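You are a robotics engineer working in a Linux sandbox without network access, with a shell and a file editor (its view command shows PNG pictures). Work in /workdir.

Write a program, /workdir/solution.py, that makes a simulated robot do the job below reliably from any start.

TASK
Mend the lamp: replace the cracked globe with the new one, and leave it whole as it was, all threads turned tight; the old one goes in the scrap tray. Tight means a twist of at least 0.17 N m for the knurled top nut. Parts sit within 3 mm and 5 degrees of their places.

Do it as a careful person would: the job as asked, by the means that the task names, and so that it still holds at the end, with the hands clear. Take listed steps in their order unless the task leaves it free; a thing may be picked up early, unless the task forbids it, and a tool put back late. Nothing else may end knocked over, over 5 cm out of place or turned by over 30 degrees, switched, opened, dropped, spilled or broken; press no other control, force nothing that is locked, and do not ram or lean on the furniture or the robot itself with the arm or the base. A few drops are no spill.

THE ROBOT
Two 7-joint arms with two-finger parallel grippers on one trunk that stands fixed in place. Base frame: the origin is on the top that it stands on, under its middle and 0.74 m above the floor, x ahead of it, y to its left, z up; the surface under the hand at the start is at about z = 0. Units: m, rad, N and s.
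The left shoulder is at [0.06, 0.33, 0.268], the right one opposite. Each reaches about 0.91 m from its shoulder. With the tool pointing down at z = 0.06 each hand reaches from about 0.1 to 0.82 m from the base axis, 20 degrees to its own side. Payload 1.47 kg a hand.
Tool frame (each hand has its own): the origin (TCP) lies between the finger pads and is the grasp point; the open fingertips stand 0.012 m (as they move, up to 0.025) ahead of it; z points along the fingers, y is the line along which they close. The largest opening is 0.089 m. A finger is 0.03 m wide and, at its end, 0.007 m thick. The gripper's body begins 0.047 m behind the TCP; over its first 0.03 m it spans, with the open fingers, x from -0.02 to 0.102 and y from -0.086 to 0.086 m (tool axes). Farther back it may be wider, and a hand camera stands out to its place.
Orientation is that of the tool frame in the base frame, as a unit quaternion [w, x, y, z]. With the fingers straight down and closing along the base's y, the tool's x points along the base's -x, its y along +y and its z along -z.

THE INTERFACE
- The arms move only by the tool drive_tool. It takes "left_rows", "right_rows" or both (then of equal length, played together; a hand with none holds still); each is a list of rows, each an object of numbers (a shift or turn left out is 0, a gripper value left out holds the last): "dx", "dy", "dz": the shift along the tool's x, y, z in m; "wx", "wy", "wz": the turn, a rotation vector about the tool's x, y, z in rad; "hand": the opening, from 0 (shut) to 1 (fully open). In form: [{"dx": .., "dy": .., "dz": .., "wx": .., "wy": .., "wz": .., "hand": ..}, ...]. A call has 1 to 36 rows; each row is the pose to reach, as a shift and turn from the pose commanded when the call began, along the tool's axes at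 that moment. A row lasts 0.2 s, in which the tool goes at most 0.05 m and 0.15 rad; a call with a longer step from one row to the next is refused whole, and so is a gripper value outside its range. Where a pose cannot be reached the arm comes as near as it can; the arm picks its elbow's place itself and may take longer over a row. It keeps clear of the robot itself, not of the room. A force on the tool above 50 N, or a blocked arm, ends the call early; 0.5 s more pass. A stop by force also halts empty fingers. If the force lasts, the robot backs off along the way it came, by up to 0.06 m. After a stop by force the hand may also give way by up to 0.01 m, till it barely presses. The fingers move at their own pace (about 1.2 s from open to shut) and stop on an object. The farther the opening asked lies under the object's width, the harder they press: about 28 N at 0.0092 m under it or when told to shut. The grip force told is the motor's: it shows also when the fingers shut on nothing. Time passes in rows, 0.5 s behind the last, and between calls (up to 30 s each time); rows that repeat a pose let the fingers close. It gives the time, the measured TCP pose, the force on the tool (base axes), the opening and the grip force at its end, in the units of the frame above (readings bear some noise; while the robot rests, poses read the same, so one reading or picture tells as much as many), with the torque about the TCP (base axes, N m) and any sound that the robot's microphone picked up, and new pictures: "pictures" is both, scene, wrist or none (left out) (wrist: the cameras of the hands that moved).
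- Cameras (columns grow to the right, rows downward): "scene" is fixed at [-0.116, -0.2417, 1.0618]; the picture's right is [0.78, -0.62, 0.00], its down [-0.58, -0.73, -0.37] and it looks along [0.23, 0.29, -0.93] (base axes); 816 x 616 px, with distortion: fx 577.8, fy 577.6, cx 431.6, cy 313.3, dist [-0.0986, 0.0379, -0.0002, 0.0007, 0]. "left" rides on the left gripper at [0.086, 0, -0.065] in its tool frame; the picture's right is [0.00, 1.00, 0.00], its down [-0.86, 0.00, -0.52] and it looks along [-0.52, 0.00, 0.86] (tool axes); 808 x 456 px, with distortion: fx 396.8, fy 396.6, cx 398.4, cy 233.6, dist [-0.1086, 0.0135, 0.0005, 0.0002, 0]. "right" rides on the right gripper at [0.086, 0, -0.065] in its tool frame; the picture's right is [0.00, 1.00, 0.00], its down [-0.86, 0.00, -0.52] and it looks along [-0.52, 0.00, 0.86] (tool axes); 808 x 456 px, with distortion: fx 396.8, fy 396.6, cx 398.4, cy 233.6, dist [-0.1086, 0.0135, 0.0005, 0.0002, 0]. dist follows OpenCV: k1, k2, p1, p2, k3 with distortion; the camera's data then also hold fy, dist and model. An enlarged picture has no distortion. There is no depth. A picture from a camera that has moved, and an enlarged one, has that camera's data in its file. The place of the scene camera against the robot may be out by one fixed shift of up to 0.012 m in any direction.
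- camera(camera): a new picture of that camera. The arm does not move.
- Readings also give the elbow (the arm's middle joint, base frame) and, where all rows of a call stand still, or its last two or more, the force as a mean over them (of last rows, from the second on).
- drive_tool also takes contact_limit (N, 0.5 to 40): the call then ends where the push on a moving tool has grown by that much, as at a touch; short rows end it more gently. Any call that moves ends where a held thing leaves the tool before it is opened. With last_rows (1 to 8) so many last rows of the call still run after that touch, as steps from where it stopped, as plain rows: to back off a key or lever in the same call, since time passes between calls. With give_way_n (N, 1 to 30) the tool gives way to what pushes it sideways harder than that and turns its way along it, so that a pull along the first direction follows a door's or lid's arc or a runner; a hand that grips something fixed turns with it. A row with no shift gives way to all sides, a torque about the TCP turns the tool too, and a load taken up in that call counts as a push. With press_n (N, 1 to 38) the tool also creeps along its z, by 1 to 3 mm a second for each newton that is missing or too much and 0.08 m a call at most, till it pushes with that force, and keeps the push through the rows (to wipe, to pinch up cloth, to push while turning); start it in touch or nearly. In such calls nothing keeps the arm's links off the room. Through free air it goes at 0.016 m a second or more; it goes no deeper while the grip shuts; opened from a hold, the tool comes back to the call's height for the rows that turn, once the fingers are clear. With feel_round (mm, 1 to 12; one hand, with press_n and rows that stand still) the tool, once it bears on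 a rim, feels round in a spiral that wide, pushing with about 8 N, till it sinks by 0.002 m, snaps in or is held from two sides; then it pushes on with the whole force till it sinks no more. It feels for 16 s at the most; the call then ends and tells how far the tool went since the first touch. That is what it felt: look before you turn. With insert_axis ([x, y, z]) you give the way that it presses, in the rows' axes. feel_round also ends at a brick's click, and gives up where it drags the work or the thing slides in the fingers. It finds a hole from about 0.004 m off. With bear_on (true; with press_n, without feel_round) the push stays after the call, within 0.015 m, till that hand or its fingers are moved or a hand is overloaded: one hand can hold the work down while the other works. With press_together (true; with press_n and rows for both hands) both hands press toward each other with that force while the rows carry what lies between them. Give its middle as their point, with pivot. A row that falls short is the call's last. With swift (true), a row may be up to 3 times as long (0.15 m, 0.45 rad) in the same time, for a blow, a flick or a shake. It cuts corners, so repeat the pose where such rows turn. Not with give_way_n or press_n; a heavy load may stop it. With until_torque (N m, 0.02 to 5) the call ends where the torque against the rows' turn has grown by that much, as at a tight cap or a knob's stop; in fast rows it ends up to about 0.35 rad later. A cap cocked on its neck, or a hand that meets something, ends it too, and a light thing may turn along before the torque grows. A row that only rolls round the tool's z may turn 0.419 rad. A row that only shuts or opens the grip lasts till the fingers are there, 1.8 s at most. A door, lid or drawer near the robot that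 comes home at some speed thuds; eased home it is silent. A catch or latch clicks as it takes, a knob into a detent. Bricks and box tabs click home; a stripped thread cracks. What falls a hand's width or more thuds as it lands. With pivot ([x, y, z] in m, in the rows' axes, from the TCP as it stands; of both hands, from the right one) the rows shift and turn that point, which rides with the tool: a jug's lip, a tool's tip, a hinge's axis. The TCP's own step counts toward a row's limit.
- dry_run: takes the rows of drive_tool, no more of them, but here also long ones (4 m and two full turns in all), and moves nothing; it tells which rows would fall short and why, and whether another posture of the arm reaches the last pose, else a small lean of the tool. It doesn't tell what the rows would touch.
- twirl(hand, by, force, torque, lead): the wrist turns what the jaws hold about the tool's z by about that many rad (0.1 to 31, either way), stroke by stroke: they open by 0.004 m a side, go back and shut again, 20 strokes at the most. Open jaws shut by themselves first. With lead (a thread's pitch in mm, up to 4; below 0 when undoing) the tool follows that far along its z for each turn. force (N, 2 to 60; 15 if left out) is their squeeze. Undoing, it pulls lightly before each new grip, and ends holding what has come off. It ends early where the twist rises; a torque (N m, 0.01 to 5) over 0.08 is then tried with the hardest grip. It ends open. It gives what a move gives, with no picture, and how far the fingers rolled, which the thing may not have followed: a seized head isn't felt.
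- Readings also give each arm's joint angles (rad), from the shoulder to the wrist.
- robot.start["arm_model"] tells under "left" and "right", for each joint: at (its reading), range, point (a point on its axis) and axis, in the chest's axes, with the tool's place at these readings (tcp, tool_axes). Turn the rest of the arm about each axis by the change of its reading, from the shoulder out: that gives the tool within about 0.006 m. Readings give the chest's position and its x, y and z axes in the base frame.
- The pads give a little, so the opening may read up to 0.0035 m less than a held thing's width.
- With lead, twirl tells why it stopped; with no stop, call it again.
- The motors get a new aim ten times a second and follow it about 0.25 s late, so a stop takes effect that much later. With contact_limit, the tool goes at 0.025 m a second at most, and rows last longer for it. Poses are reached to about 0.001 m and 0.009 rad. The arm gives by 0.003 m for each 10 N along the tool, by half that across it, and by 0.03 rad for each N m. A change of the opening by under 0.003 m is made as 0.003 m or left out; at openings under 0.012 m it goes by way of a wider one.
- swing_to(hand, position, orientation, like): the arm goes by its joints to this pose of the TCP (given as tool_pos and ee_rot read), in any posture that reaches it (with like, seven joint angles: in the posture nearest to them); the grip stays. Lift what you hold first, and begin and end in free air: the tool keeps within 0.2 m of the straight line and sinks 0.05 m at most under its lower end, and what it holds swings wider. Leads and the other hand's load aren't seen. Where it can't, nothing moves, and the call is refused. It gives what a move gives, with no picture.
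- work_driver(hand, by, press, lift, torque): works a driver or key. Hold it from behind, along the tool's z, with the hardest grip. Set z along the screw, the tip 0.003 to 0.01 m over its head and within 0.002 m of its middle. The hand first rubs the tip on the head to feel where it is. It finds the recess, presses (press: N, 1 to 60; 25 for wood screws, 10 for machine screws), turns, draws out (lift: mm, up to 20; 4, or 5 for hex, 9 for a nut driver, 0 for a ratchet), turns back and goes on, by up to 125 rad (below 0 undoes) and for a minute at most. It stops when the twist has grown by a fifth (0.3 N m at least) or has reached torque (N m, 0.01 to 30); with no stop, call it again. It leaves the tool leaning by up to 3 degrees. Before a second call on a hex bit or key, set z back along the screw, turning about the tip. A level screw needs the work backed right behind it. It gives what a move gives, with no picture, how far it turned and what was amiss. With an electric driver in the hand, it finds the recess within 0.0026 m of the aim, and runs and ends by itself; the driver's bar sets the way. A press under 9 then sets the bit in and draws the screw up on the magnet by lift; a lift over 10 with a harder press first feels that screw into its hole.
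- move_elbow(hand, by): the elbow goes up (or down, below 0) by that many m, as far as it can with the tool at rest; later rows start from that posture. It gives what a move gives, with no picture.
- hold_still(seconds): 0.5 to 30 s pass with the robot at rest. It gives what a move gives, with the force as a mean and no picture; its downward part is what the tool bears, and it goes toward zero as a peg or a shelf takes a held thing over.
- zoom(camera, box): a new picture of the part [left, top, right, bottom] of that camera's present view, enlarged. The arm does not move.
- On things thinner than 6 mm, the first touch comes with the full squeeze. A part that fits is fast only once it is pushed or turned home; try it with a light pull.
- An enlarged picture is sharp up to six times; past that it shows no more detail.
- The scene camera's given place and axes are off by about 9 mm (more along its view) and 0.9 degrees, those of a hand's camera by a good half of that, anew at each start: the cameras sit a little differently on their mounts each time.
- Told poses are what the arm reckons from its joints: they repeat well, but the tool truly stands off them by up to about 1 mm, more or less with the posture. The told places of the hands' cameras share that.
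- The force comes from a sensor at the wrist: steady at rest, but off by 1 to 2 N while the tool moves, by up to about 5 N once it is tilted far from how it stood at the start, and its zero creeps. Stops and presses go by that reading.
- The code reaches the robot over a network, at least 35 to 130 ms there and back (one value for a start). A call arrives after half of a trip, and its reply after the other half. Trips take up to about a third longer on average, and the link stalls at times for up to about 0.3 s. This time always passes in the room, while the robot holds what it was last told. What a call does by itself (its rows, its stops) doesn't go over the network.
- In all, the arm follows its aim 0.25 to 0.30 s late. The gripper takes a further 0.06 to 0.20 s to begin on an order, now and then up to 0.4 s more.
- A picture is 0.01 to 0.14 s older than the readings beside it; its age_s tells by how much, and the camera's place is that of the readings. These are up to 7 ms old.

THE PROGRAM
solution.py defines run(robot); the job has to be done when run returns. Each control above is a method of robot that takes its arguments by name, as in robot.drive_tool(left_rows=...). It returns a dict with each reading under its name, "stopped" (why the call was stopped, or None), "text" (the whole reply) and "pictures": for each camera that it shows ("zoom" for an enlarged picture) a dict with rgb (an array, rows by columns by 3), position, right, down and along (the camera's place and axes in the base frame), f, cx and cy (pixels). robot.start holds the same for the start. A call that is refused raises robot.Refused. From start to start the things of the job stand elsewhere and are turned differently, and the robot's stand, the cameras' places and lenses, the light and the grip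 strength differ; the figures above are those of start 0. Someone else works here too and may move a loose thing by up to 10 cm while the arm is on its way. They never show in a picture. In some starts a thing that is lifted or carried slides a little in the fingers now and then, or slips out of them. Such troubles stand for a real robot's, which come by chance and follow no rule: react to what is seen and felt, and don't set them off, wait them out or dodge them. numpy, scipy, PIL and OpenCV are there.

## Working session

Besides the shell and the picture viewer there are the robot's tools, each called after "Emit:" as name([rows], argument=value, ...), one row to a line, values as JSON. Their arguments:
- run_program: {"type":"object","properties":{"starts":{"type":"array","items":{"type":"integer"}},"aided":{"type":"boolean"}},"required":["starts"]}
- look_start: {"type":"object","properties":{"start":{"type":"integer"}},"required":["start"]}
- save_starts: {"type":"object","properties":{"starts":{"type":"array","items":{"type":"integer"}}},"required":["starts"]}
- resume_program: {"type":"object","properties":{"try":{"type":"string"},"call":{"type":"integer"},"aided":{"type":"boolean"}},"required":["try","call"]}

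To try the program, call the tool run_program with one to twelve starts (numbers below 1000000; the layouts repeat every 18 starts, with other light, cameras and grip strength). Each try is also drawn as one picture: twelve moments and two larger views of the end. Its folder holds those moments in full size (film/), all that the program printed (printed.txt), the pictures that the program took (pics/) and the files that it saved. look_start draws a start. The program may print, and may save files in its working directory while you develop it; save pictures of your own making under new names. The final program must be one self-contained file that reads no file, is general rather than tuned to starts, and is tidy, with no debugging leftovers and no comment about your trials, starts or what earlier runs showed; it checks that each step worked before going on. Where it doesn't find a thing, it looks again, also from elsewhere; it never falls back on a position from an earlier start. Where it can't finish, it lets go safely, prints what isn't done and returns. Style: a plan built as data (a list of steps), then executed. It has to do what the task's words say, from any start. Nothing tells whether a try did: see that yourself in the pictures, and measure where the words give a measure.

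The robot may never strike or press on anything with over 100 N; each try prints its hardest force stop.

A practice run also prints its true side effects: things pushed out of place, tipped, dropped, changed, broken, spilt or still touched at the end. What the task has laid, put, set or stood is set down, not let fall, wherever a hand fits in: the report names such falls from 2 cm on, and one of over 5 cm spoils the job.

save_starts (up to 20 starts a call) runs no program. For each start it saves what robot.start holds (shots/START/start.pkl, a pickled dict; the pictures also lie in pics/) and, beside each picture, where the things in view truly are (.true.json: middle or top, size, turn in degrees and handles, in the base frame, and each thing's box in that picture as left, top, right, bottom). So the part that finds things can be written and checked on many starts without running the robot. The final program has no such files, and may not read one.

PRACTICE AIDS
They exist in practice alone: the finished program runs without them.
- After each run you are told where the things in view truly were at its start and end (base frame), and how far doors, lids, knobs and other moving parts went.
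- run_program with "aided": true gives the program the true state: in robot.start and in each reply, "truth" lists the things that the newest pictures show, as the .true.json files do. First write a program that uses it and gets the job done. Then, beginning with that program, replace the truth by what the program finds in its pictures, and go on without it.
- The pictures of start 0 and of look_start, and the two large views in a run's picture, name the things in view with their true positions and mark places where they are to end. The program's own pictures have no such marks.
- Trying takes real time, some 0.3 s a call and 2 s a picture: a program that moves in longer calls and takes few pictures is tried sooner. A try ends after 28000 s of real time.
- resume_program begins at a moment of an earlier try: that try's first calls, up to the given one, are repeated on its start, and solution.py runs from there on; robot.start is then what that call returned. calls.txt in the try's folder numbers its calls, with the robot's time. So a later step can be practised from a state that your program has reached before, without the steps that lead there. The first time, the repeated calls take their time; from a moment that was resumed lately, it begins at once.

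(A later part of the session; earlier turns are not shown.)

```bash
cd /workdir && cat src/j_work.py
```

```text
PROBES = [(0, 0), (0, 0), *(0.0016 * CIRCLE[[0, 10, 7, 17, 13, 3]]), *(0.0032 * CIRCLE[[0, 10, 5, 15, 2, 12, 8, 18]])]
TIGHT, TIGHT_ENOUGH = 0.32, 0.23
STROKE = np.pi / 2  # a quarter turn: each new grip then centres the nut where the last one could not
STROKE_PRESS = 0.002  # bearing down this far keeps the loose lamp from sliding
NUT_CLEAR = 0.035  # the opening at which the fingers pass round the nut
LEAD = THREAD_PITCH / (2 * np.pi)
WHOLE_THREAD = (THREAD_START - PARTS['top nut'].seat) / LEAD


class Job(Workshop):
    """The steps of the plan. Each can be begun again after a trouble, and goes on from how things stand."""

    def __init__(self, robot):
        super().__init__(robot)
        self.undone, self.push, self.last_arm = 0.0, 13.0, None
        self.spots, self.bad_spots = {}, []

    # ---- steps

    def survey(self):
        if not self.mounts:
            if 'lamp' not in self.things:
                self.hunt('lamp', self.views)
            for name in LAID_OUT[1:]:
                self.find(name, self.views)
            self.map_room()
            station = min((self.lamp_station(arm, 'top nut') for arm in self.arms), key=lambda s: s.cost)
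            self.travel(station)
            self.last_arm = station.arm
            self.sight(station.arm, 'lamp')
        if 'scene' not in self.mounts:
            self.set_scene_camera()
        for name in LAID_OUT[1:]:
            self.hunt(name, self.views)
            for body in self.matches(name, self.views, self.things[name].foot, 0.03, 0.3)[:1]:
                self.things[name] = body
        self.map_room()

    def carry(self, name, goal):
        arm = next((arm for arm in self.arms if arm.load == name), None)
        if arm is None:
            if name not in self.stack and name not in self.things:
                self.hunt(name, self.look_round(name))
            if goal == 'tray' and name in self.things and apart(self.things[name].foot, self.things['tray'].foot) < 0.04:
                return
            station = self.station_to_take(name, goal)
            arm = self.last_arm = station.arm
            self.take(station, name)
        if goal == 'bench':
            return self.set_aside([arm])
        station = self.goal_station(arm, name, goal)
        if station.cost > 150 + self.goal_station(self.other(arm), name, goal).cost:
            self.set_aside([arm, self.other(arm)])
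            raise Moved(f'the {name} is handed over')
        self.travel(station)
        if goal == 'tray':
            self.put_in_tray(arm)
        else:
            self.put_on_lamp(arm)

    def loosen(self):
        twists = self.wrench(-0.08, lambda twists: len(twists) > 7 and max(twists[-3:]) < 0.09)
        if max(twists[-3:]) > 0.09:
            self.push = min(self.push + 2, 20)
            raise Trouble('the top nut does not come loose')

    def run_down(self):
        if 'top nut' not in self.stack:
            self.carry('top nut', 'lamp')
        arm = self.reach_nut(1)
        axes, stops = arm.aim[1], 0
        while self.undone > -4 and stops < 3:
            rolled = self.stroke(arm, STROKE, STROKE_PRESS, step=0.4 if self.undone > 3.5 else 0.1, until_torque=0.06)
            stops = stops + 1 if rolled < STROKE - 0.1 else 0
            if stops and self.undone < 1.5:
                break
            self.shift_grip(arm, rolled, axes)
        arm.set_jaws(PARTS['top nut'].opening)
        self.rise(arm)
        if self.undone > 7:
            self.take(self.station_to_take('top nut', 'lamp'), 'top nut')
            raise Trouble('the top nut runs stiff, so it is started anew')

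    def tighten(self):
        twists = self.wrench(0.06, lambda twists: np.mean(twists[-2:]) > TIGHT or np.sum(np.array(twists) > 0.2) > 7)
        if np.mean(sorted(twists)[-3:]) < TIGHT_ENOUGH:
            self.push = min(self.push + 2, 20)
            raise Trouble('the top nut is not tight yet')

    def inspect(self):
        for arm in self.arms:
            self.rise(arm)
        view = self.sight(self.last_arm, 'lamp')
        if fit([view], self.things['lamp'], ON_BENCH)[2] < 0.4 or not self.shows_on_lamp(view, 'top nut'):
            raise Trouble('the lamp does not look whole')

    # ---- choosing

    def reluctance(self, station):
        return station.cost + 10 * (station.arm.side not in self.mounts) + 12 * (station.arm is not self.last_arm)

    def hand_with(self, name):
        part = PARTS[name]
        return np.vstack([finger_balls(part.opening), body_balls(part_at(name, part.grip * UP, -UP))])

    def lamp_station(self, arm, name, way=-1, coming_from=None):
        part = PARTS[name]
        least = max(ROD_TIP + part.grip + 0.012, 0.28)
        return self.station(arm, self.things['lamp'].foot, part.seat + part.grip,
                            [TRAVEL_HEIGHT, (TRAVEL_HEIGHT + least) / 2, least], 'lamp',
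                            way * STROKE * np.array([2, 1]) if name == 'top nut' else [0.0], self.hand_with(name), coming_from,
                            part.solid.radius * (name not in self.stack))

    def bench_station(self, arm, name, foot, target, coming_from=None):
        return self.station(arm, foot, foot[2] + PARTS[name].grip, [TRAVEL_HEIGHT, 0.26, 0.18], target, [0.0],
                            self.hand_with(name), coming_from)

    def goal_station(self, arm, name, goal, coming_from=None):
        if goal == 'lamp':
            return self.lamp_station(arm, name, 1, coming_from)
        return self.bench_station(arm, name, self.things['tray'].foot + TRAY_FLOOR * UP, 'tray', coming_from)

    def station_to_take(self, name, goal):
        """Chooses the arm that takes a part, with an eye to where the part is to go."""
        stations = [self.lamp_station(arm, name) if name in self.stack
                    else self.bench_station(arm, name, self.things[name].foot, name) for arm in self.arms]
        onward = np.zeros(2) if goal == 'bench' else np.array(
            [self.goal_station(s.arm, name, goal, s.postures[0]).cost for s in stations])
        onward = np.minimum(onward, onward[::-1] + 150)
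        return stations[np.argmin([self.reluctance(station) for station in stations] + onward)]

    def free_spot(self, name, arms):
        """A place of bare bench for a part, near the lamp and in good reach of the arms."""
        ground, radius = GRID[:, :, 0], PARTS[name].solid.radius
        taken = list(self.things.values()) + [part_at(*spot) for spot in self.spots.items()]
        clearance = [apart(ground, thing.foot) - thing.radius for thing in taken]
        spare = np.min([self.room.bare] + clearance, 0) - radius
        distance = apart(ground, self.things['lamp'].foot)
        costs = strain(spare, 0.05) + 20 * abs(distance - 0.19) + strain(self.room.trust, 0.08) + BLOCKED * (spare < 0.01)
        for spot in self.bad_spots:
            costs += 30 * (apart(ground, spot) < 0.05)
        for arm in arms:
            costs += 60 * np.maximum(abs(apart(ground, arm.chain.base) - 0.45) - 0.15, 0)
        best = BLOCKED, None
        for _ in range(12):
            cell = np.unravel_index(costs.argmin(), costs.shape)
            if costs[cell] + 4 < best[0]:
                cost = costs[cell] + sum(self.bench_station(arm, name, ground[cell], 'bench').cost for arm in arms)
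                best = min(best, (cost, ground[cell]), key=lambda choice: choice[0])
            costs[apart(ground, ground[cell]) < 0.06] += BLOCKED
        if best[1] is None:
            raise Trouble(f'there is no room for the {name}')
        return best[1]

    def set_scene_camera(self):
        """Corrects the scene camera by the lamp, whose place is now known."""
        view, lamp = self.look('scene'), self.things['lamp']
        for seen in self.matches('lamp', [view], lamp.foot, 0.09, 0.3)[:1]:
            shift = view.pixels(seen.middle) - view.pixels(lamp.middle)
            self.mounts['scene'] = np.r_[0, 0, 0, shift[1] / view.f, -shift[0] / view.f, 0]
        self.keep_views('scene', [view])

    # ---- taking

    def take(self, station, name):
        arm, part, on_lamp = station.arm, PARTS[name], name in self.stack
        self.travel(station)
        home = 'lamp' if on_lamp else name
        self.sight(arm, home)
        arm.opening = part.opening
        arm.drive(self.things[home].foot + (on_lamp * part.seat + part.solid.height + 0.04) * UP)
        view = self.sight(arm, home)
        body = self.things[home]
        if on_lamp:
            body = self.nut_on_lamp() if name == 'top nut' else self.part_on_lamp(view, name)
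        self.come_round(arm, name, body)
        if on_lamp and name == 'top nut':
            self.unscrew(arm)
        else:
            arm.shut_on(name)
            if on_lamp and not self.comes_free(arm, part.entry - part.seat + 0.005):
                raise Trouble(f'the {name} does not come off')
        position, axes = arm.pose
        aside = 0 if on_lamp else axes[:, 0] * (axes[:2, 0] @ (body.foot - position)[:2])
        arm.hold(name, part_at(name, position + aside + part.grip * axes[:, 2], -axes[:, 2]))
        if on_lamp:
            self.restack(self.stack[:-1])
        else:
            del self.things[name]
        self.rise(arm)

    def fit_on_lamp(self, view, name, slack):
        """Fits a part at its place on the lamp; returns its body and the share of its lines that were found."""
        foot = self.things['lamp'].foot
        below = lamp_with([other for other in self.stack if other != name], foot)
        return fit([view], part_at(name, foot + PARTS[name].seat * UP), slack, [below], FIRST_FIT[3:])[::2]

    def shows_on_lamp(self, view, name):
        return self.fit_on_lamp(view, name, [0.002, 0.002, 0.003, 0.02, 0.02, 0])[1] > 0.4

    def part_on_lamp(self, view, name):
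        body, found = self.fit_on_lamp(view, name, ON_BENCH / 10)
        return body if found > 0.4 else part_at(name, self.things['lamp'].foot + PARTS[name].seat * UP)

    def nut_on_lamp(self):
        height = min(PARTS['top nut'].seat + LEAD * max(self.undone, 0), THREAD_START)
        return part_at('top nut', self.things['lamp'].foot + height * UP)

    def come_round(self, arm, name, body):
        """Lowers the open fingers round a part."""
        arm.opening, grasp = PARTS[name].opening, body.foot + PARTS[name].grip * UP
        if arm.aim[0][2] > grasp[2] + 0.04 or apart(arm.aim[0], grasp) > 0.002:
            arm.drive(grasp + 0.03 * UP)
        if arm.drive(grasp, step=0.005, contact_limit=5):
            raise Trouble(f'the fingers met something on their way round the {name}')

    def comes_free(self, arm, way=0.012):
        """Pulls lightly at the gripped part, and goes back if the lamp holds it."""
        height = arm.pose[0][2]
        if not arm.rise_to(height + way, step=way / 10, contact_limit=7 + max(arm.reading('ft_force')[2], 0) / 2):
            return True
        arm.rise_to(height)
        return False

    # ---- the nut

    def reach_nut(self, way):
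        """Brings open fingers round the nut on the lamp, to turn it that way; returns the arm."""
        station = min((self.lamp_station(arm, 'top nut', way) for arm in self.arms), key=self.reluctance)
        arm = self.last_arm = station.arm
        self.travel(station)
        self.sight(arm, 'lamp')
        arm.opening = PARTS['top nut'].opening
        arm.drive(self.nut_on_lamp().foot + 0.06 * UP)
        self.sight(arm, 'lamp')
        self.come_round(arm, 'top nut', self.nut_on_lamp())
        return arm

    def face_flats(self, arm, way):
        """Feels the eight-sided nut's width at three rolls, and turns the fingers to where it is least."""
        widths = []
        for _ in range(3):
            arm.shut_on('top nut')
            widths.append(arm.width)
            arm.set_jaws(NUT_CLEAR)
            arm.roll(way * np.pi / 12)
        phase = np.angle(-np.dot(widths, np.exp(2j * np.pi * np.arange(3) / 3))) % (2 * np.pi) / 8
        arm.roll(way * (phase - np.pi / 4))

    def wrench(self, step, enough):
        """Turns the nut in small steps till the twists read are enough or the fingers ride up, and returns them.
        The hand bears straight down meanwhile, so that the loose lamp neither tips nor turns along."""
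        way = np.sign(step)
        arm = self.reach_nut(way)
        self.face_flats(arm, way)
        force, torque, twists = arm.reading('ft_force'), arm.reading('ft_torque')[2], [0.0]
        arm.shut_on('top nut')
        width = arm.width
        for share in (0, 0.4, 0.8, 1, 1, 1):
            arm.bear(force + share * self.push * UP)
        while len(twists) < 30 and not enough(twists) and arm.width < width + 0.0007:
            arm.bear(force + self.push * UP, step)
            self.undone, width = self.undone - step, min(width, arm.width)
            twists.append(way * (arm.reading('ft_torque')[2] - torque))
        for share in (0.3, 0, 0):
            arm.bear(force + share * self.push * UP)
        arm.set_jaws(PARTS['top nut'].opening)
        arm.aim = arm.pose
        self.rise(arm)
        return twists

    def stroke(self, arm, angle, press, **options):
        """Grips the nut and turns it along its thread; returns how far the hand rolled."""
        arm.shut_on('top nut')
        axes = arm.pose[1]
        arm.roll(angle, LEAD * angle + press, **options)
        rolled = roll_between(axes, arm.pose[1])
        self.undone -= rolled
        return rolled

    def shift_grip(self, arm, rolled, axes):
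        """Lets the nut go after a stroke, and rolls the hand back to these axes."""
        grasp = self.nut_on_lamp().foot + PARTS['top nut'].grip * UP
        arm.set_jaws(NUT_CLEAR)
        arm.roll(-rolled, arm.aim[0][2] - grasp[2])
        arm.settle(grasp, axes)

    def unscrew(self, arm):
        """Turns the loosened nut till it is off its thread, and ends holding it."""
        axes = arm.aim[1]
        while self.undone < WHOLE_THREAD + 9:
            near_end = self.undone > WHOLE_THREAD - STROKE - 1
            rolled = self.stroke(arm, -STROKE, -0.0005 if near_end else STROKE_PRESS)
            if near_end and self.comes_free(arm):
                self.undone = WHOLE_THREAD
                return
            self.shift_grip(arm, rolled, axes)
            if rolled > -STROKE / 2:
                raise Trouble('the wrist does not roll')
        self.undone = WHOLE_THREAD
        raise Trouble('the top nut does not come off')

    def start_thread(self, arm):
        """Turns the nut, which lies on the rod, till its thread holds."""
        arm.roll(STROKE, pauses=2, step=0.3, press_n=4, until_torque=0.08)
        if self.comes_free(arm):
            arm.hold(self.stack[-1], part_at('top nut', arm.pose[0] - PARTS['top nut'].grip * UP))
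            self.restack(self.stack[:-1])
            raise Trouble('the thread did not take the top nut')
        self.undone = WHOLE_THREAD - STROKE

    # ---- putting

    def see_load(self, arm, view):
        """Measures how the part sits in the fingers."""
        thought, axes = arm.holding, arm.pose[1]
        body, _, found = fit([view], thought, [0.0005, 0.0015, 0.001, 0, 0, 0], (), FIRST_FIT[3:], axes=axes)
        slid, _, slid_found = fit([view], thought, [0.004, 0.0015, 0.006, 0.005, 0.06, 0], (), FIRST_FIT, axes=axes)
        change = max(np.linalg.norm(slid.foot - thought.foot) / 0.0018, np.linalg.norm(slid.axis - thought.axis) / 0.03)
        if change > 1 and slid_found > found + 0.15:
            body, found = slid, slid_found
        if found > 0.35:
            arm.hold(arm.load, body)

    def bring_load(self, arm, foot, **options):
        """Moves the hand so that the held part stands upright with its foot there."""
        axes = arm.aim[1]
        lean = np.cross(axes @ arm.held.axis, UP)
        axes = turned(lean) @ axes if np.linalg.norm(lean) > 0.02 else axes
        return arm.drive(foot + arm.held.height / 2 * UP - axes @ arm.held.middle, axes, **options)

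    def lower_load(self, arm, foot, entry):
        """Lowers the held part till it touches; returns how far it then stands above the foot given."""
        if not self.bring_load(arm, np.r_[foot[:2], entry + 0.005], step=0.005, contact_limit=5):
            if not self.bring_load(arm, foot - 0.01 * UP, step=0.002, contact_limit=3.5):
                return -np.inf
        return arm.holding.foot[2] - foot[2]

    def stand_on(self, arm, foot):
        """Sets the held part down on a level place, feeling its way from above anything that could stand there."""
        name = arm.load
        self.bring_load(arm, foot + 0.09 * UP)
        if not -0.008 < self.lower_load(arm, foot, foot[2]) < 0.012:
            raise Trouble(f'the {name} does not come to stand where it should')
        self.things[name], arm.load = part_at(name, np.r_[arm.holding.foot[:2], foot[2]]), None
        arm.set_jaws(PARTS[name].opening)
        self.rise(arm)

    def set_aside(self, arms):
        """Stands the first arm's part on the bench, where the arms reach it. Larger parts choose their places first."""
        arm = arms[0]
        for name in self.stack[1:] + [arm.load]:
            if name not in self.spots:
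                self.spots[name] = self.free_spot(name, arms)
        spot = self.spots.pop(arm.load)
        self.bad_spots.append(spot)
        self.travel(self.bench_station(arm, arm.load, spot, 'bench'))
        self.see_load(arm, self.look(arm.side, arm.holding))
        self.stand_on(arm, spot)
        self.bad_spots.pop()

    def put_in_tray(self, arm):
        view = self.look(arm.side, self.things['tray'])
        self.see_load(arm, view)
        self.sight(arm, 'tray', view)
        name = arm.load
        self.stand_on(arm, self.things['tray'].foot + TRAY_FLOOR * UP)
        view = self.look(arm.side, self.things[name])
        if fit([view], self.things[name], ON_BENCH)[2] < 0.3:
            for stray in self.matches(name, [view], self.things[name].foot, 0.2)[:1]:
                self.things[name] = stray
                raise Moved(f'the {name} stands beside the tray')

    def put_on_lamp(self, arm):
        name = arm.load
        part, top = PARTS[name], arm.aim[0][2]
        seat = THREAD_START if name == 'top nut' else part.seat
        hover = min(ROD_TIP + 0.02, top - part.grip)
        self.bring_load(arm, self.things['lamp'].foot + hover * UP - part.solid.radius * arm.aim[1][:, 0])
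        view = self.look(arm.side, self.things['lamp'])
        self.see_load(arm, view)
        self.sight(arm, 'lamp', view)
        centre = self.things['lamp'].foot
        self.bring_load(arm, centre + hover * UP)
        for probe in PROBES:
            foot = centre + np.r_[probe, seat]
            if self.lower_load(arm, foot, part.entry) > part.leeway:
                arm.roll(0.0, pauses=8, press_n=6)
            if arm.holding.foot[2] - seat < part.leeway:
                break
            arm.rise_to(arm.pose[0][2] + 0.005)
            self.see_load(arm, self.look(arm.side, arm.holding))
        else:
            raise Trouble(f'the {name} does not go onto the lamp')
        arm.load = None
        self.restack(self.stack + [name])
        if name == 'top nut':
            self.start_thread(arm)
        arm.set_jaws(part.opening)
        self.rise(arm)

    # ---- after a trouble

    def recover(self):
        self.spots.clear()
        for arm in self.arms:
            lost = arm.has_lost and (arm.gripped != 'top nut' or self.undone > WHOLE_THREAD - 2)
            if lost:
                arm.load = None
                self.restack([name for name in self.stack if name != arm.gripped])
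                self.things.pop(arm.gripped, None)
            with suppress(Trouble):
                if not arm.load and arm.opening == 0:
                    arm.set_jaws(max(PARTS[arm.gripped].opening, min(arm.width + 0.01, FULL_OPENING)))
                self.rise(arm)
                if lost:
                    self.find_lost(arm, arm.gripped)

    def find_lost(self, arm, name):
        """A part that has left the fingers is sought under the hand: on the bench, or back on the lamp."""
        if apart(arm.pose[0], self.things['lamp'].foot) > 0.09:
            self.things[name] = part_at(name, arm.pose[0] * [1, 1, 0])
        elif self.shows_on_lamp(self.sight(arm, 'lamp'), name):
            self.restack(self.stack + [name])

    def let_go(self):
        """Sets down what the hands still hold: on a free place, or else where they are."""
        for arm in self.arms:
            if arm.load:
                attempt(self, 'let go', Job.set_aside, [arm])
            if arm.load:
                with suppress(Trouble):
                    arm.rise_to(0.02, step=0.01, contact_limit=4)
                    arm.load = None
                    arm.set_jaws(FULL_OPENING)
                    self.rise(arm)


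PLAN = [
    ('find the lamp, the scrap tray and the new globe', Job.survey),
    ('loosen the top nut', Job.loosen),
    ('unscrew the top nut and set it aside', Job.carry, 'top nut', 'bench'),
    ('set the cowl aside', Job.carry, 'cowl', 'bench'),
    ('set the shade aside', Job.carry, 'shade', 'bench'),
    ('put the cracked globe in the scrap tray', Job.carry, 'cracked globe', 'tray'),
    ('fit the new globe', Job.carry, 'new globe', 'lamp'),
    ('put the shade back', Job.carry, 'shade', 'lamp'),
    ('put the cowl back', Job.carry, 'cowl', 'lamp'),
    ('start the top nut on its thread', Job.carry, 'top nut', 'lamp'),
    ('run the top nut down', Job.run_down),
    ('turn the top nut tight', Job.tighten),
    ('take the hands clear and look the lamp over', Job.inspect),
]


def attempt(job, title, step, *arguments):
    """Does a step, beginning it anew after each trouble; tells whether it got done."""
    for _ in range(10):
        try:
            step(job, *arguments)
            return True
        except Trouble as trouble:
            print(f'{title}: {trouble}')
            job.recover()
    return False


def run(robot):
    job = Job(robot)
    for number, entry in enumerate(PLAN):
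        if not attempt(job, *entry):
            job.let_go()
            print('Not done:', '; '.join(title for title, *_ in PLAN[number:]))
            return
    print('The lamp is mended.')
```

```bash
cd /workdir && cat dev/dbg.py dev/lib.py dev/ed.py dev/sim.py; cat dev/resume.txt; ls; ls runs 2>/dev/null | tail -20
```

```text
# ================================================================ DEV ONLY
import pickle, time, traceback
import builtins, resource
_log = open('log.txt', 'a', buffering=1) if not __name__ == '__main__' else None
def print(*a, **k):
    builtins.print(*a, **k, file=_log)
    if _log and a and str(a[0])[:1] not in ' =': builtins.print(*a, **k)
np.set_printoptions(precision=4, suppress=True, linewidth=200)
_S = {'n': 0, 'truth': {}, 'pic': 0, 't': 0}
def _v(x, k=1e3, p=1): return '[' + ' '.join(f'%.{p}f' % (k * a) for a in np.ravel(x)) + ']'
_short = {'new globe': 'new', 'lamp shade': 'shade', 'vent cowl': 'cowl', 'knurled top nut': 'nut', 'cracked globe': 'old', 'scrap tray': 'tray', 'lamp leaflet': 'leaf', 'lamp tank': 'tank'}
class _Proxy:
    def __init__(s, r): s.r = r; s.start = r.start; s.Refused = r.Refused; s.truth(r.start)
    def truth(s, rep):
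        out = ''
        for t in rep.get('truth') or []:
            if 'centre' not in t: continue
            n = _short.get(t['name'], t['name']); new = (t['centre'], t['yaw'], t['tilt']); old = _S['truth'].get(n)
            if old is None or np.abs(np.subtract(new[0], old[0])).max() > 0.0015 or abs(new[2] - old[2]) > 1 or (n in ('tank', 'tray', 'leaf') and abs(new[1] - old[1]) > 1):
                out += f' <{n} {_v(new[0], p=0)} y{new[1]:.0f} t{new[2]}>'; _S['truth'][n] = new
        return out
    def __getattr__(s, name):
        def f(**kw):
            try: rep = getattr(s.r, name)(**kw)
            except s.r.Refused as e: print('   REFUSED', name, e); raise
            _S['n'] += 1; _S['t'] = rep.get('time', _S['t']); _S['last'] = s.truth(rep)
            if name in ('camera', 'zoom'): print(f"  #{_S['n']} {name} {kw}{_S['last']}")
            return rep
        return f
_call = Arm.call
def _dcall(self, control, **kw):
    aim = self.aim if control != 'swing_to' else (np.array(kw['position']), Rotation.from_quat(np.roll(kw['orientation'], -1)).as_matrix())
    try: return _call(self, control, **kw)
    finally:
        p, R = self.pose; rows = kw.get(self.side + '_rows')
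        opt = {k[:7]: v for k, v in kw.items() if k in ('contact_limit', 'press_n', 'until_torque', 'give_way_n')}
        extra = [l for l in self.readings['text'].split('\n') if any(w in l for w in ('sound', 'thud', 'click', 'crack', 'short', 'slid'))]
        print(f"  #{_S['n']} t{_S['t']:.0f} {self.side[0]} {control[:5] + (' %.1f rolled %s' % (kw['by'], self.readings.get('fingers rolled')) if control == 'twirl' else '') if rows is None else 'rows%d wz%.2f' % (len(rows), rows[-1]['wz'])} {opt or ''} p{_v(p)} e{_v(p - aim[0])} r{_v(Rotation.from_matrix(R @ aim[1].T).as_rotvec(), p=0)} w{self.width * 1e3:.1f}/{float(self.reading('gripper_force')):.0f} F{_v(self.reading('ft_force'), 1)} T{self.reading('ft_torque')[2]:.2f} q{_v(self.posture, 1, 2)}"
              + (f" like{_v(kw['like'], 1, 2)}" if control == 'swing_to' and np.abs(self.posture - kw['like']).max() > 0.05 else '') + (f" STOP {self.readings['stopped'][:150]}" if self.readings['stopped'] else '') + _S.get('last', ''), *extra)
Arm.call = _dcall
_fit = fit
_names = {id(TANK): 'lamp', id(NEW_GLOBE): 'new', id(OLD_GLOBE): 'old', id(SHADE): 'shade', id(COWL): 'cowl', id(NUT): 'nut', id(ROD): 'rod'}
def fit(views, body, slack, others=(), reaches=(8, 5, 2.5, 2, 1.5), mount=None, axes=np.eye(3)):
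    out = _fit(views, body, slack, others, reaches, mount, axes)
    print(f"    fit {_names[id(body.solids[0][0])]} v{[getattr(v, 'number', 0) for v in views]} foot{_v(out[0].foot)} d{_v((out[0].middle - body.middle) @ axes)} tilt{_v(out[0].axis[:2], p=0)} found {out[2]:.2f}" + (f' mount{_v(out[1])}' if mount is not None else ''))
    return out
_search = search
def search(views, bodies, reach):
    out = _search(views, bodies, reach)
    print(f"    search {type(bodies[0]).__name__ if isinstance(bodies[0], Tray) else _names[id(bodies[0].solids[0][0])]} v{[getattr(v, 'number', 0) for v in views]} {reach}:", *[f'{s:.2f}{_v(b.foot[:2], p=0)}' for s, b in out[:3]])
    return out
_look = Workshop.look
def _dlook(self, camera, focus=None, picture=None):
    picture = picture or self.robot.camera(camera=camera)['pictures'][camera]
    view = _look(self, camera, focus, picture); view.number = _S['pic']; _S['pic'] += 1
    pickle.dump(dict(picture=picture, camera=camera, mount=self.mounts.get(camera), clear=np.packbits(view.clear), roomy=np.packbits(view.roomy), stack=list(self.stack), call=_S['n'],
                     things={k: (b.foot, getattr(b, 'yaw', b.axis)) for k, b in self.things.items()}, truth=dict(_S['truth']),
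                     arms={a.side: (a.pose, a.width, a.posture, a.load, a.load and (a.held.foot, a.held.axis)) for a in self.arms}), open(f'view_{view.number:03d}.pkl', 'wb'))
    return view
Workshop.look = _dlook
def _trace(cls, name):
    f = getattr(cls, name)
    def g(self, *a, **k):
        print(f' {name}', *[x if isinstance(x, str) else f'{x.arm.side} cost {x.cost:.1f}' if isinstance(x, Station) else x.side if isinstance(x, Arm) else '' for x in a])
        return f(self, *a, **k)
    setattr(cls, name, g)
for _n in ('travel', 'hunt', 'calibrate', 'take', 'set_aside', 'put_in_tray', 'put_on_lamp', 'wrench', 'unscrew', 'recover'): _trace(Job, _n)

import sys, types, os, copy
_mod = sys.modules['lampdev'] = types.ModuleType('lampdev')
for _c in (Job, Arm, Chain, Body, Tray, View, Room): _c.__module__ = 'lampdev'; setattr(_mod, _c.__name__, _c)
_solids = [TANK, GALLERY, ROD, NEW_GLOBE, OLD_GLOBE, SHADE, COWL, NUT]
class _P(pickle.Pickler):
    def persistent_id(s, o):
        if isinstance(o, _Proxy): return 'robot'
        if isinstance(o, Solid): return _solids.index(o)
def _dump(job, k):
    j = copy.copy(job); j.views = []
    for v in job.views:
        v = copy.copy(v); v.rgb = v.tones = None; v.colours = {WOOD: (v.colours[WOOD] > .5)}; j.views.append(v)
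    job.readings.pop('pictures', None)
    _P(open(f'state_{k}_call{_S["n"]}.pkl', 'wb')).dump((j, _S, k))
def _wrap(k, step):
    def g(job, *a):
        if _S.get('step') != k:
            _S['step'] = k; print(f'==== step {k} {PLAN[k - _S.get("skip", 0)][0]} at call {_S["n"]}')
            if k: _dump(job, k)
        return step(job, *a)
    return g
PLAN[:] = [(e[0], _wrap(k, e[1])) + e[2:] for k, e in enumerate(PLAN)]
_run = run
def run(robot):
    t = time.time(); proxy = _Proxy(robot)
    try:
        if 'arm_model' not in robot.start or robot.start['time'] > 0:
            class U(pickle.Unpickler):
                def persistent_load(s, i): return proxy if i == 'robot' else _solids[i]
            job, S, k = U(open(open('/workdir/dev/resume.txt').read().strip(), 'rb')).load()
            _S.update(S); _S['skip'] = k; _S['step'] = None; del PLAN[:k]
            Job.__new__ = lambda c, *a: job if a else object.__new__(c); Job.__init__ = lambda s, r: None
        _run(proxy)
    except Exception: print(traceback.format_exc())
    print('real', round(time.time() - t), 'cpu', round(time.process_time()), 'sim', _S['t'], 'pics', _S['pic'], 'MB', resource.getrusage(0).ru_maxrss // 1024)
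import sys,glob,json,os
exec(open('/workdir/final.py').read()); exec(open('/workdir/dev/dbg.py').read().split("_call = Arm.call")[0])
import types
_mod = sys.modules['lampdev'] = types.ModuleType('lampdev')
for _c in (Job, Arm, Chain, Body, Tray, View, Room): _c.__module__ = 'lampdev'; setattr(_mod, _c.__name__, _c)
_solids = [TANK, GALLERY, ROD, NEW_GLOBE, OLD_GLOBE, SHADE, COWL, NUT]
def state(f):
    class U(pickle.Unpickler):
        def persistent_load(s, i): return None if i == 'robot' else _solids[i]
    return U(open(glob.glob(f)[0],'rb')).load()[0]
def view(run,n,mount='saved'):
    d=pickle.load(open(glob.glob(f'/workdir/runs/{run}*/view_{n:03d}.pkl')[0],'rb')); v=View(d['picture'],d['mount'] if isinstance(mount,str) else mount)
    for k in ('clear','roomy'): setattr(v,k,np.unpackbits(d[k])[:v.clear.size].reshape(v.clear.shape))
    v.d=d; v.number=n
    if d['camera']!='scene':
        v.pose,v.width,v.q,v.load,h=d['arms'][d['camera']]
        v.held=v.load and part_at(v.load,v.pose[0]+v.pose[1]@h[0],v.pose[1]@h[1])
    if 'lamp' in d['things']: v.lamp=lamp_with(d['stack'],d['things']['lamp'][0])
    return v
def draw(v,bodies=(),others=(),S=1,box=None):
    im=cv2.resize(np.clip(v.tones**2-4,0,255).astype(np.uint8)[:,:,::-1],None,fx=S,fy=S,interpolation=cv2.INTER_CUBIC)
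    cv2.drawContours(im,cv2.findContours(cv2.resize(v.clear,None,fx=S,fy=S,interpolation=0),cv2.RETR_LIST,1)[0],-1,(255,128,0),1)
    for b in bodies:
        p,n,o,w=edge_offsets(v,b,[x for x in others if x is not b],1.5)
        for u,oo,ww in zip(v.pixels(p),o,w):
            cv2.circle(im,tuple(np.round(((u+.5)*S-.5)*8).astype(int)),8,(0,255,0) if abs(oo)<0.7 and ww>.3 else (0,0,255),-1,shift=3)
    im=im if box is None else im[box[1]*S:box[3]*S,box[0]*S:box[2]*S].copy()
    cv2.putText(im,str(v.number),(5,20),0,.7,(255,255,255),2); return im
def sheet(ims,cols,out='/workdir/dev/m.png'):
    H=max(i.shape[0] for i in ims); W=max(i.shape[1] for i in ims); S=np.zeros(((len(ims)+cols-1)//cols*H,cols*W,3),np.uint8)
    for k,i in enumerate(ims): S[k//cols*H:k//cols*H+i.shape[0],k%cols*W:k%cols*W+i.shape[1]]=i
    cv2.imwrite(out,S)
def topview(job,S=5):
    room=job.room; h=((room.clutter<0)*GRID[...,2]).max(2)
    im=np.zeros(h.shape+(3,),np.uint8); im[room.bare>0]=(40,90,130); im[h>0]=np.stack([h[h>0]*600+60]*3,-1); im[abs(room.trust-.02)<.008]=(0,200,200)
    im=cv2.resize(im,None,fx=S,fy=S,interpolation=0)
    P=lambda p: tuple(int(x) for x in ((np.array(p)[:2]-GRID[0,0,0,:2])/CELL*S+S/2)[::-1])
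    for b in job.things.values(): cv2.circle(im,P(b.foot),int(b.radius/CELL*S),(0,255,0),1)
    for b in ([.06,.33],[.06,-.33],[0,0]): cv2.circle(im,P(b),int(.057/CELL*S),(255,0,0),1)
    return im[15*S:110*S,20*S:140*S]
def sub(f,a,b,n=1):
    f='/workdir/src/'+[x for x in __import__('os').listdir('/workdir/src') if x.startswith(f)][0]
    s=open(f).read(); assert s.count(a)>=1,(f,a); open(f,'w').write(s.replace(a,b,n))
def between(f,a,b,new):
    f='/workdir/src/'+[x for x in __import__('os').listdir('/workdir/src') if x.startswith(f)][0]
    s=open(f).read(); i=s.index(a); j=s.index(b,i) if b else len(s); open(f,'w').write(s[:i]+new+s[j:])
"""Kinematic dry run of the plan: python3 dev/sim.py START... (start pictures only)"""
import copy
exec(open('/workdir/dev/lib.py').read())
np.set_printoptions(precision=2, suppress=True, linewidth=200)
LAY={**{k:'A' for k in (0,3,10,16,17)},**{k:'B' for k in (1,2,4,6,7,8,11,14,15)},5:'C',9:'D',12:'E',13:'F'}
WALL={'A':(0,.63),'C':(0,.63),'B':(225,.33),'D':(180,.12),'E':(180,.44),'F':(180,.29)}
SIDE=dict(A=.9,B=.4,C=1.,D=1.15,E=1.,F=.55)
V='-v' in sys.argv
class Fake:
    class Refused(Exception): pass
    def __init__(s,n,job):
        T=[t for f in glob.glob(f'/workdir/shots/{n%18}/**/*.true.json',recursive=True) for t in (lambda j:j if isinstance(j,list) else j['things'])(json.load(open(f))) if t['name']=='lamp leaflet']; s.leaf=9; s.P=None
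        T=T or {12:[dict(yaw=93,centre=[-.196,.009])],13:[dict(yaw=92,centre=[-.076,-.629])]}.get(n%18)
        if T:
            t=T[0]; u,w=np.meshgrid(np.linspace(-.21,.21,30),np.linspace(0,1,20)); u,w=u.ravel(),w.ravel()
            s.P=np.vstack([np.c_[u,-.0965+.193*w,.265*w],np.c_[u*.3,.0965+0*w,.265*w]])@turned(np.radians(t['yaw'])*UP).T+[*t['centre'][:2],0]
        s.t=0; s.wall=9; s.L=LAY[n%18]; s.gap=9; s.log=[]
        s.ch={a.side:a.chain for a in job.arms}; s.q={a.side:a.posture for a in job.arms}; s.w={k:.089 for k in s.ch}
    def go(s,k,q):
        line=np.linspace(s.q[k],q,12); c,r,l=s.ch[k].bulk(line,finger_balls(.05)); a,d=WALL[s.L]
        w=np.minimum(d+.1-c[:,l>=2]@[np.cos(np.radians(a)),np.sin(np.radians(a)),0],SIDE[s.L]-c[:,l>=2]@[np.sin(np.radians(a)),-np.cos(np.radians(a)),0])-r[l>=2]; s.wall=min(s.wall,w.min())
        if V and w.min()<.02: i,j=np.unravel_index(w.argmin(),w.shape); print('       WALL',w.min().round(3),'at',i,'link',l[l>=2][j],c[i,l>=2][j],line[i])
        if s.P is not None: g=ball_gap(c[:,l>=2],r[l>=2],s.P,0); s.leaf=min(s.leaf,g.min()); V and g.min()<.02 and print('       LEAF',g.round(3))
        o='left' if k=='right' else 'right'; c2,r2,_=s.ch[o].bulk(s.q[o][None],finger_balls(.05)); g=ball_gap(c[:,l>=2],r[l>=2],c2[0],r2); s.gap=min(s.gap,g.min())
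        if V and g.min()<.02: print('       ARMS',g.round(3))
        s.t+=abs(q-s.q[k]).max()*1.3+.6; s.q[k]=q
    def rep(s):
        out={'stopped':None,'fingers rolled':40.}
        for k in s.ch:
            p,a=s.ch[k].pose(s.q[k][None]); out.update({k+'_tool_pos':p[0],k+'_ee_rot':np.roll(Rotation.from_matrix(a[0]).as_quat(),1),k+'_joint angles':s.q[k],k+'_grip_width':s.w[k]})
        return out
    def swing_to(s,hand,position,orientation,like):
        s.go(hand,np.array(like)); s.log.append(hand[0])
        if V: print('     swing',hand,np.array(position),np.array(like))
        return s.rep()
    def drive_tool(s,left_rows=None,right_rows=None,**o):
        k='left' if left_rows else 'right'; p,a=s.ch[k].pose(s.q[k][None]); q=s.q[k][None]
        for row in left_rows or right_rows:
            m=np.array([row[x] for x in ROW_KEYS]); q,ok=s.ch[k].solve(q,p+a[0]@m[:3],a@turned(m[3:]),rounds=8)
        s.go(k,q[0]); s.w[k]=max(row['hand']*.089,.04); return s.rep()
    def twirl(s,hand,**o):
        r=s.rep(); r['stopped']='come off'; r[hand+'_gripper_force']=28; return r
_look=Workshop.look
Workshop.look=lambda s,c,focus=None,picture=None: _look(s,c,focus,picture) if picture else None
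def _sight(s,arm,name,view=None): s.mounts.setdefault(arm.side,None)
Job.sight=_sight; Job.see_load=lambda *a:None; Job.set_scene_camera=lambda s:None; Arm.shut_on=lambda a,n:(setattr(a,'gripped',n),a.set_jaws(0.)); Arm.has_lost=False; Job.shows_on_lamp=lambda *a:True; Job.comes_free=lambda s,a,w=0:w>0 or s.undone>37.9 and sys._getframe(1).f_code.co_name=='unscrew'
Job.part_on_lamp=lambda s,v,n: part_at(n,s.things['lamp'].foot+PARTS[n].seat*UP)
Job.lower_load=lambda s,a,f,e:(s.bring_load(a,f),0.)[1]
Job.wrench=lambda s,st,e:(s.rise(s.reach_nut(np.sign(st))),[0.3 if st>0 else 0]*3)[1]
for n in ('check_spot','watch'): setattr(Job,n,lambda *a,**k:None)
fit=lambda v,b,*a,**k:(b,None,1.)
_travel=Job.travel
def travel(s,st):
    r=s.robot; r.log.append(f'|{st.cost:.0f}')
    if V: print('   travel',st.arm.side,st.cost,st.arm.load)
    _travel(s,st)
Job.travel=travel
_so=Job.stand_on
def so(s,arm,foot): s.robot.log.append(f'@{arm.load[-4:]}({foot[0]*100:.0f},{foot[1]*100:.0f})'); _so(s,arm,foot)
Job.stand_on=so

if os.environ.get('NOH'): Planner.hindrance=lambda *a:0
import resource
for N in [int(a) for a in sys.argv[1:] if a!='-v']:
    job=state(sorted(glob.glob(f'/workdir/runs/0??_start{N}/state_1_call*.pkl'))[-1])
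    r=Fake(N,job); t=time.process_time(); print(f'--- {N} {r.L}')
    job.robot=r
    for a in job.arms: a.robot=r
    job.views=[]
    Job.__new__=lambda c,*a: job if a else object.__new__(c); Job.__init__=lambda s,r:None
    for k,v in dict(globals().get('FRESH',{})).items(): setattr(job,k,copy.deepcopy(v))
    if PLAN[0][1] is Job.survey: del PLAN[0]
    run(r)
    print(f'  sim {r.t:.0f} cpu {time.process_time()-t:.0f} MB {resource.getrusage(0).ru_maxrss//1024} wall {r.wall:.3f} arms {r.gap:.3f} leaf {r.leaf:.3f}',''.join(r.log),flush=True)
/workdir/runs/036_start55/state_2_call42.pkl
__pycache__
build.sh
dev
final.py
pics
runs
shots
solution.py
src
start0
036_start55
037_start55
038_start56
038_start57
038_start59
038_start63
038_start66
038_start67
039_start58
039_start60
039_start61
039_start62
039_start64
039_start65
043_start1007
043_start1018
043_start1021
043_start1031
043_start1047
043_start1049
```

```bash
cd /workdir && cp -r src dev/src_v5 && for r in runs/038* runs/039* runs/043*; do echo "$r: $(grep -c 'not in the fingers' $r/log.txt)"; done; grep -n "not in the fingers" runs/03[89]*/log.txt runs/043*/log.txt | head -20; cat dev/lg.py; ls runs/043_start1018 | head -80
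```

```text
runs/038_start56: 0
runs/038_start57: 0
runs/038_start59: 0
runs/038_start63: 0
runs/038_start66: 0
runs/038_start67: 0
runs/039_start58: 0
runs/039_start60: 1
runs/039_start61: 0
runs/039_start62: 0
runs/039_start64: 0
runs/039_start65: 0
runs/043_start1007: 3
runs/043_start1018: 1
runs/043_start1021: 0
runs/043_start1031: 0
runs/043_start1047: 1
runs/043_start1049: 0
runs/039_start60/log.txt:302:put the shade back: the shade is not in the fingers
runs/043_start1007/log.txt:202:set the cowl aside: the cowl is not in the fingers
runs/043_start1007/log.txt:276:put the cracked globe in the scrap tray: the cracked globe is not in the fingers
runs/043_start1007/log.txt:374:put the cowl back: the cowl is not in the fingers
runs/043_start1018/log.txt:180:unscrew the top nut and set it aside: the top nut is not in the fingers
runs/043_start1047/log.txt:227:set the cowl aside: the cowl is not in the fingers
import sys,re,glob
f=glob.glob(f'/workdir/runs/{sys.argv[1]}*/log.txt')[0]; a,b=int(sys.argv[2]),int(sys.argv[3]); keep=sys.argv[4].split(',') if len(sys.argv)>4 else ['tank','nut']
n=0
for l in open(f):
    m=re.match(r'  #(\d+)',l)
    if m: n=int(m[1])
    if not a<=n<=b: continue
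    l=re.sub(r' <(\w+) [^>]*>',lambda m:m[0] if m[1] in keep else '',l.rstrip())
    if 'q' not in keep: l=re.sub(r' q\[[^]]*\]','',l)
    l=re.sub(r'STOP stopped in row (\d+) \(\w+ hand\): the (\w+)[^<]*',r'STOP\1 \2 ',l); l=re.sub(r" t\d+ "," ",l,count=1).replace('rows','r').replace(' wz0.00','').replace("'",'').replace('np.float64','')
    print(l.strip()[:190])
calls.txt
film
film.png
log.txt
pics
printed.txt
solution.py
state_1_call9.pkl
state_2_call44.pkl
view_000.pkl
view_001.pkl
view_002.pkl
view_003.pkl
view_004.pkl
view_005.pkl
view_006.pkl
view_007.pkl
view_008.pkl
view_009.pkl
view_010.pkl
view_011.pkl
view_012.pkl
view_013.pkl
view_014.pkl
```

```bash
cd /workdir && for x in "039_start60 302" "043_start1007 202" "043_start1007 276" "043_start1007 374" "043_start1018 180" "043_start1047 227"; do set -- $x; echo "=== $x"; sed -n "$(($2-4)),$(($2+14))p" runs/$1/log.txt | sed -E 's/ q\[[^]]*\]//; s/ e\[[^]]*\] r\[[^]]*\]//' | cut -c1-260; done
```

```text
=== 039_start60 302
    fit shade v[26] foot[275.7 -134.7 0.0] d[0.0 0.0 0.0] tilt[0 -0] found 0.97
  #221 t398 r rows7 wz0.00 {'contact': 5} p[275.9 -134.9 52.6] w68.1/0 F[0.0 0.2 -0.1] T0.00
  #222 t400 r rows1 wz0.00  p[275.9 -134.9 52.7] w42.9/28 F[0.2 0.1 -0.3] T0.00
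  #223 t401 r rows8 wz0.00  p[275.3 -135.1 204.8] w9.6/2 F[-0.1 0.0 -0.7] T0.00 STOP stopped in row 5 (right hand): the held thing left the tool; the commanded pose is now the measured one <shade [256 -151 22] y170 t0>
put the shade back: the shade is not in the fingers
 recover
  #224 t403 r rows1 wz0.00  p[275.5 -134.8 205.0] w68.1/0 F[0.0 0.0 -0.4] T0.00
  #225 t405 r rows4 wz0.00  p[275.2 -135.4 340.4] w68.1/0 F[-0.2 0.0 -0.2] T0.01
 take right cost 3.1 shade
 travel right cost 3.1
  #226 t408 r swing  p[275.1 -135.2 340.0] w68.1/0 F[0.0 0.1 -0.6] T0.01
  #227 camera {'camera': 'right'}
    fit shade v[27] foot[283.1 -131.6 -0.0] d[7.9 3.8 -0.0] tilt[-0 0] found 0.08
    search shade v[27] 0.15: 0.85[256 -149]
    fit shade v[27] foot[255.5 -150.8 -0.0] d[-0.2 -1.9 -0.0] tilt[-0 0] found 0.89
put the shade back: the shade stands elsewhere
 recover
 take right cost 6.7 shade
 travel right cost 6.7
=== 043_start1007 202
    fit cowl v[13] foot[130.3 -50.0 200.0] d[0.0 -0.0 0.0] tilt[-0 -0] found 0.86
  #160 t265 l rows7 wz-0.00 {'contact': 5} p[130.4 -50.2 224.4] w73.7/0 F[-0.1 0.1 -0.1] T0.00
  #161 t267 l rows1 wz0.00  p[130.3 -50.3 224.4] w53.6/27 F[0.0 -0.1 0.1] T0.00
  #162 t269 l rows11 wz0.00 {'contact': np.float64(7.05)} p[130.4 -50.0 237.9] w36.0/2 F[0.1 0.4 -0.4] T-0.02 STOP stopped in row 6 (left hand): the held thing left the tool; the commanded pose is now the measured one
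set the cowl aside: the cowl is not in the fingers
 recover
  #163 t270 l rows1 wz0.00  p[130.5 -50.0 237.7] w74.5/0 F[-0.1 0.1 -0.3] T0.00
  #164 t272 l rows3 wz0.00  p[130.8 -49.7 339.9] w74.5/0 F[-0.1 0.1 -0.6] T-0.01
  #165 camera {'camera': 'left'}
    fit lamp v[14] foot[129.3 -50.2 0.0] d[-1.0 -0.2 0.0] tilt[-0 -0] found 0.58
    fit cowl v[14] foot[129.2 -50.3 200.5] d[-0.1 -0.1 0.5] tilt[-2 -1] found 0.77
 take left cost 0.2 cowl
 travel left cost 0.2
  #166 t274 l swing  p[129.3 -50.3 340.0] w74.5/0 F[0.4 0.2 -0.3] T0.01 like[1.30 -0.31 0.08 2.04 0.02 1.42 -0.40]
  #167 camera {'camera': 'left'}
    fit lamp v[15] foot[128.9 -50.4 0.0] d[-0.4 -0.2 -0.0] tilt[-0 0] found 0.84
  #168 t275 l rows3 wz0.00  p[128.7 -50.7 254.5] w74.5/0 F[0.0 0.1 0.0] T-0.01
  #169 camera {'camera': 'left'}
    fit lamp v[16] foot[128.7 -49.9 0.0] d[-0.2 0.5 -0.0] tilt[-0 -0] found 0.87
=== 043_start1007 276
  #204 t365 l rows7 wz0.00 {'contact': 5} p[129.3 -50.4 181.8] w88.7/0 F[0.0 0.1 -0.2] T-0.01
  #205 t367 l rows1 wz0.00  p[129.2 -50.4 181.8] w58.0/26 F[0.0 0.3 0.1] T-0.02
  #206 t370 l rows10 wz0.00 {'contact': np.float64(7.05)} p[129.0 -50.3 195.4] w58.0/27 F[0.2 -0.3 -0.8] T-0.01 <old [129 -50 148] y-90 t0>
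  #207 t371 l rows4 wz0.00  p[129.1 -50.6 338.5] w33.9/2 F[-0.1 0.3 -0.6] T-0.01 STOP stopped in row 4 (left hand): the held thing left the tool; the commanded pose is now the measured one <old [130 -50 134] y-93 t0>
put the cracked globe in the scrap tray: the cracked globe is not in the fingers
 recover
  #208 t373 l rows1 wz0.00  p[129.3 -50.8 338.3] w88.7/0 F[0.0 0.0 -0.3] T-0.01
  #209 camera {'camera': 'left'}
    fit lamp v[23] foot[130.0 -50.2 0.0] d[0.6 -0.1 0.0] tilt[-0 0] found 0.74
    fit old v[23] foot[129.8 -50.0 94.2] d[-0.3 0.4 0.2] tilt[-3 5] found 0.83
 take left cost 0.6 cracked globe
 travel left cost 0.6
  #210 t378 l swing  p[129.7 -50.4 339.2] w88.7/0 F[0.0 0.1 -0.3] T0.00
  #211 camera {'camera': 'left'}
    fit lamp v[24] foot[129.7 -49.8 0.0] d[-0.3 0.4 0.0] tilt[-0 0] found 0.85
  #212 t380 l rows4 wz0.00  p[129.9 -49.3 213.9] w88.7/0 F[-0.1 0.0 0.0] T-0.01
  #213 camera {'camera': 'left'}
    fit lamp v[25] foot[129.7 -50.4 0.0] d[0.0 -0.6 0.0] tilt[-0 0] found 0.65
    fit old v[25] foot[129.3 -50.1 94.0] d[-0.3 0.4 0.0] tilt[-0 0] found 0.63
=== 043_start1007 374
    fit cowl v[36] foot[289.3 -150.1 0.0] d[-0.7 -0.0 0.0] tilt[0 -0] found 0.97
  #262 t477 l rows7 wz-0.00 {'contact': 5} p[289.2 -149.9 23.8] w73.7/0 F[0.1 0.2 -0.2] T-0.03
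  #263 t479 l rows1 wz0.00  p[289.3 -149.9 24.1] w53.9/28 F[0.1 0.3 0.1] T-0.03
  #264 t481 l rows8 wz-0.00  p[289.3 -149.4 201.1] w10.4/1 F[0.1 0.3 -0.4] T0.00 STOP stopped in row 5 (left hand): the held thing left the tool; the commanded pose is now the measured one <cowl [288 -163 7] y-94 t0>
put the cowl back: the cowl is not in the fingers
 recover
  #265 t483 l rows1 wz0.00  p[289.2 -149.3 201.0] w74.5/0 F[-0.1 0.3 -0.3] T-0.02
  #266 t484 l rows4 wz0.00  p[289.9 -149.1 340.3] w74.5/0 F[0.1 0.0 -0.2] T-0.03
 take left cost 1.9 cowl
 travel left cost 1.9
  #267 t488 l swing  p[289.9 -149.1 339.7] w74.5/0 F[-0.1 0.0 -0.3] T-0.02 like[1.65 0.22 -0.61 1.49 0.13 1.47 0.97]
  #268 camera {'camera': 'left'}
    fit cowl v[37] foot[287.8 -163.4 -0.0] d[-2.1 -14.3 -0.0] tilt[0 -0] found 0.86
  #269 camera {'camera': 'left'}
    fit cowl v[38] foot[287.8 -163.4 -0.0] d[-0.0 -0.0 -0.0] tilt[0 -0] found 0.86
  #270 t491 l rows8 wz0.00  p[287.7 -163.2 53.3] w74.5/0 F[0.1 0.2 -0.3] T-0.01
  #271 camera {'camera': 'left'}
    fit cowl v[39] foot[287.3 -163.2 0.0] d[-0.5 0.2 0.0] tilt[0 -0] found 0.96
  #272 t493 l rows7 wz-0.00 {'contact': 5} p[287.1 -163.3 24.3] w74.5/0 F[0.0 0.1 0.0] T-0.02
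=== 043_start1018 180
  #147 t208 l rows1 wz0.00  p[129.6 -49.8 247.7] w24.5/28 F[1.5 -0.1 0.0] T0.00
  #148 t210 l rows4 wz-1.57  p[129.5 -49.8 247.8] w24.5/28 F[0.2 0.4 0.0] T-0.01 <nut [129 -50 230] y-44 t0>
  #149 t212 l rows10 wz0.00 {'contact': np.float64(7.0)} p[129.2 -49.5 259.6] w24.5/29 F[-0.3 0.4 -0.7] T0.00 <nut [129 -50 242] y-44 t0>
  #150 t214 l rows3 wz0.00  p[129.9 -49.5 339.8] w0.0/18 F[0.0 0.3 0.2] T0.00 STOP stopped in row 3 (left hand): the held thing left the tool; the commanded pose is now the measured one <new [124 -193 41] y177 t2> <nut [81 -252 31] y4 t161>
unscrew the top nut and set it aside: the top nut is not in the fingers
 recover
  #151 t215 l rows1 wz0.00  p[129.9 -49.5 339.5] w44.9/0 F[0.0 0.4 0.0] T0.00 <new [123 -193 40] y176 t0> <nut [77 -257 10] y10 t180>
  #152 camera {'camera': 'left'}
    fit lamp v[11] foot[128.9 -48.5 -0.0] d[-0.5 0.9 -0.0] tilt[-0 -0] found 0.77
    fit nut v[11] foot[128.9 -48.5 214.0] d[0.0 -0.0 -0.0] tilt[0 -0] found 0.00
  #153 camera {'camera': 'scene'}
  #154 camera {'camera': 'left'}
  #155 camera {'camera': 'right'}
 hunt top nut 
    search nut v[12, 13, 14] 0.75: 0.60[405 141] 0.43[69 -261] 0.15[345 297]
 take left cost 1076.3 top nut
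 travel left cost 1076.3
unscrew the top nut and set it aside: the place is out of reach
 recover
=== 043_start1047 227
  #172 t294 l rows4 wz0.00  p[125.3 -180.1 338.9] w51.7/25 F[0.1 0.1 0.1] T0.01 <cowl [125 -180 321] y147 t0>
 set_aside 
 travel left cost 17.0
  #173 t317 l swing  p[267.8 -4.2 400.8] w18.4/2 F[0.5 -0.2 0.3] T-0.01 STOP stopped (left hand): the held thing left the tool; the commanded pose is now the measured one <cowl [185 20 7] y-54 t0> heard: thud
set the cowl aside: the cowl is not in the fingers
 recover
  #174 t319 l rows1 wz0.00  p[267.4 -3.9 400.1] w73.5/0 F[0.4 0.0 0.3] T0.00
 take left cost 68.7 cowl
 travel left cost 68.7
  #175 t324 l swing  p[267.2 -3.8 339.4] w73.5/0 F[0.4 -0.1 0.3] T0.00 like[0.12 -0.41 0.72 2.01 0.27 1.46 -2.90]
  #176 camera {'camera': 'left'}
    fit cowl v[16] foot[269.9 -2.7 0.0] d[2.5 1.2 0.0] tilt[0 0] found 0.13
    search cowl v[16] 0.15: 0.63[188 19] 0.44[359 16]
    fit cowl v[16] foot[185.2 20.5 -0.0] d[-2.7 1.9 -0.0] tilt[-0 -0] found 0.88
    fit cowl v[16] foot[361.6 15.3 0.0] d[2.7 -0.3 0.0] tilt[-0 -0] found 0.49
set the cowl aside: the cowl stands elsewhere
 recover
 take left cost 1040.1 cowl
 travel left cost 1040.1
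```

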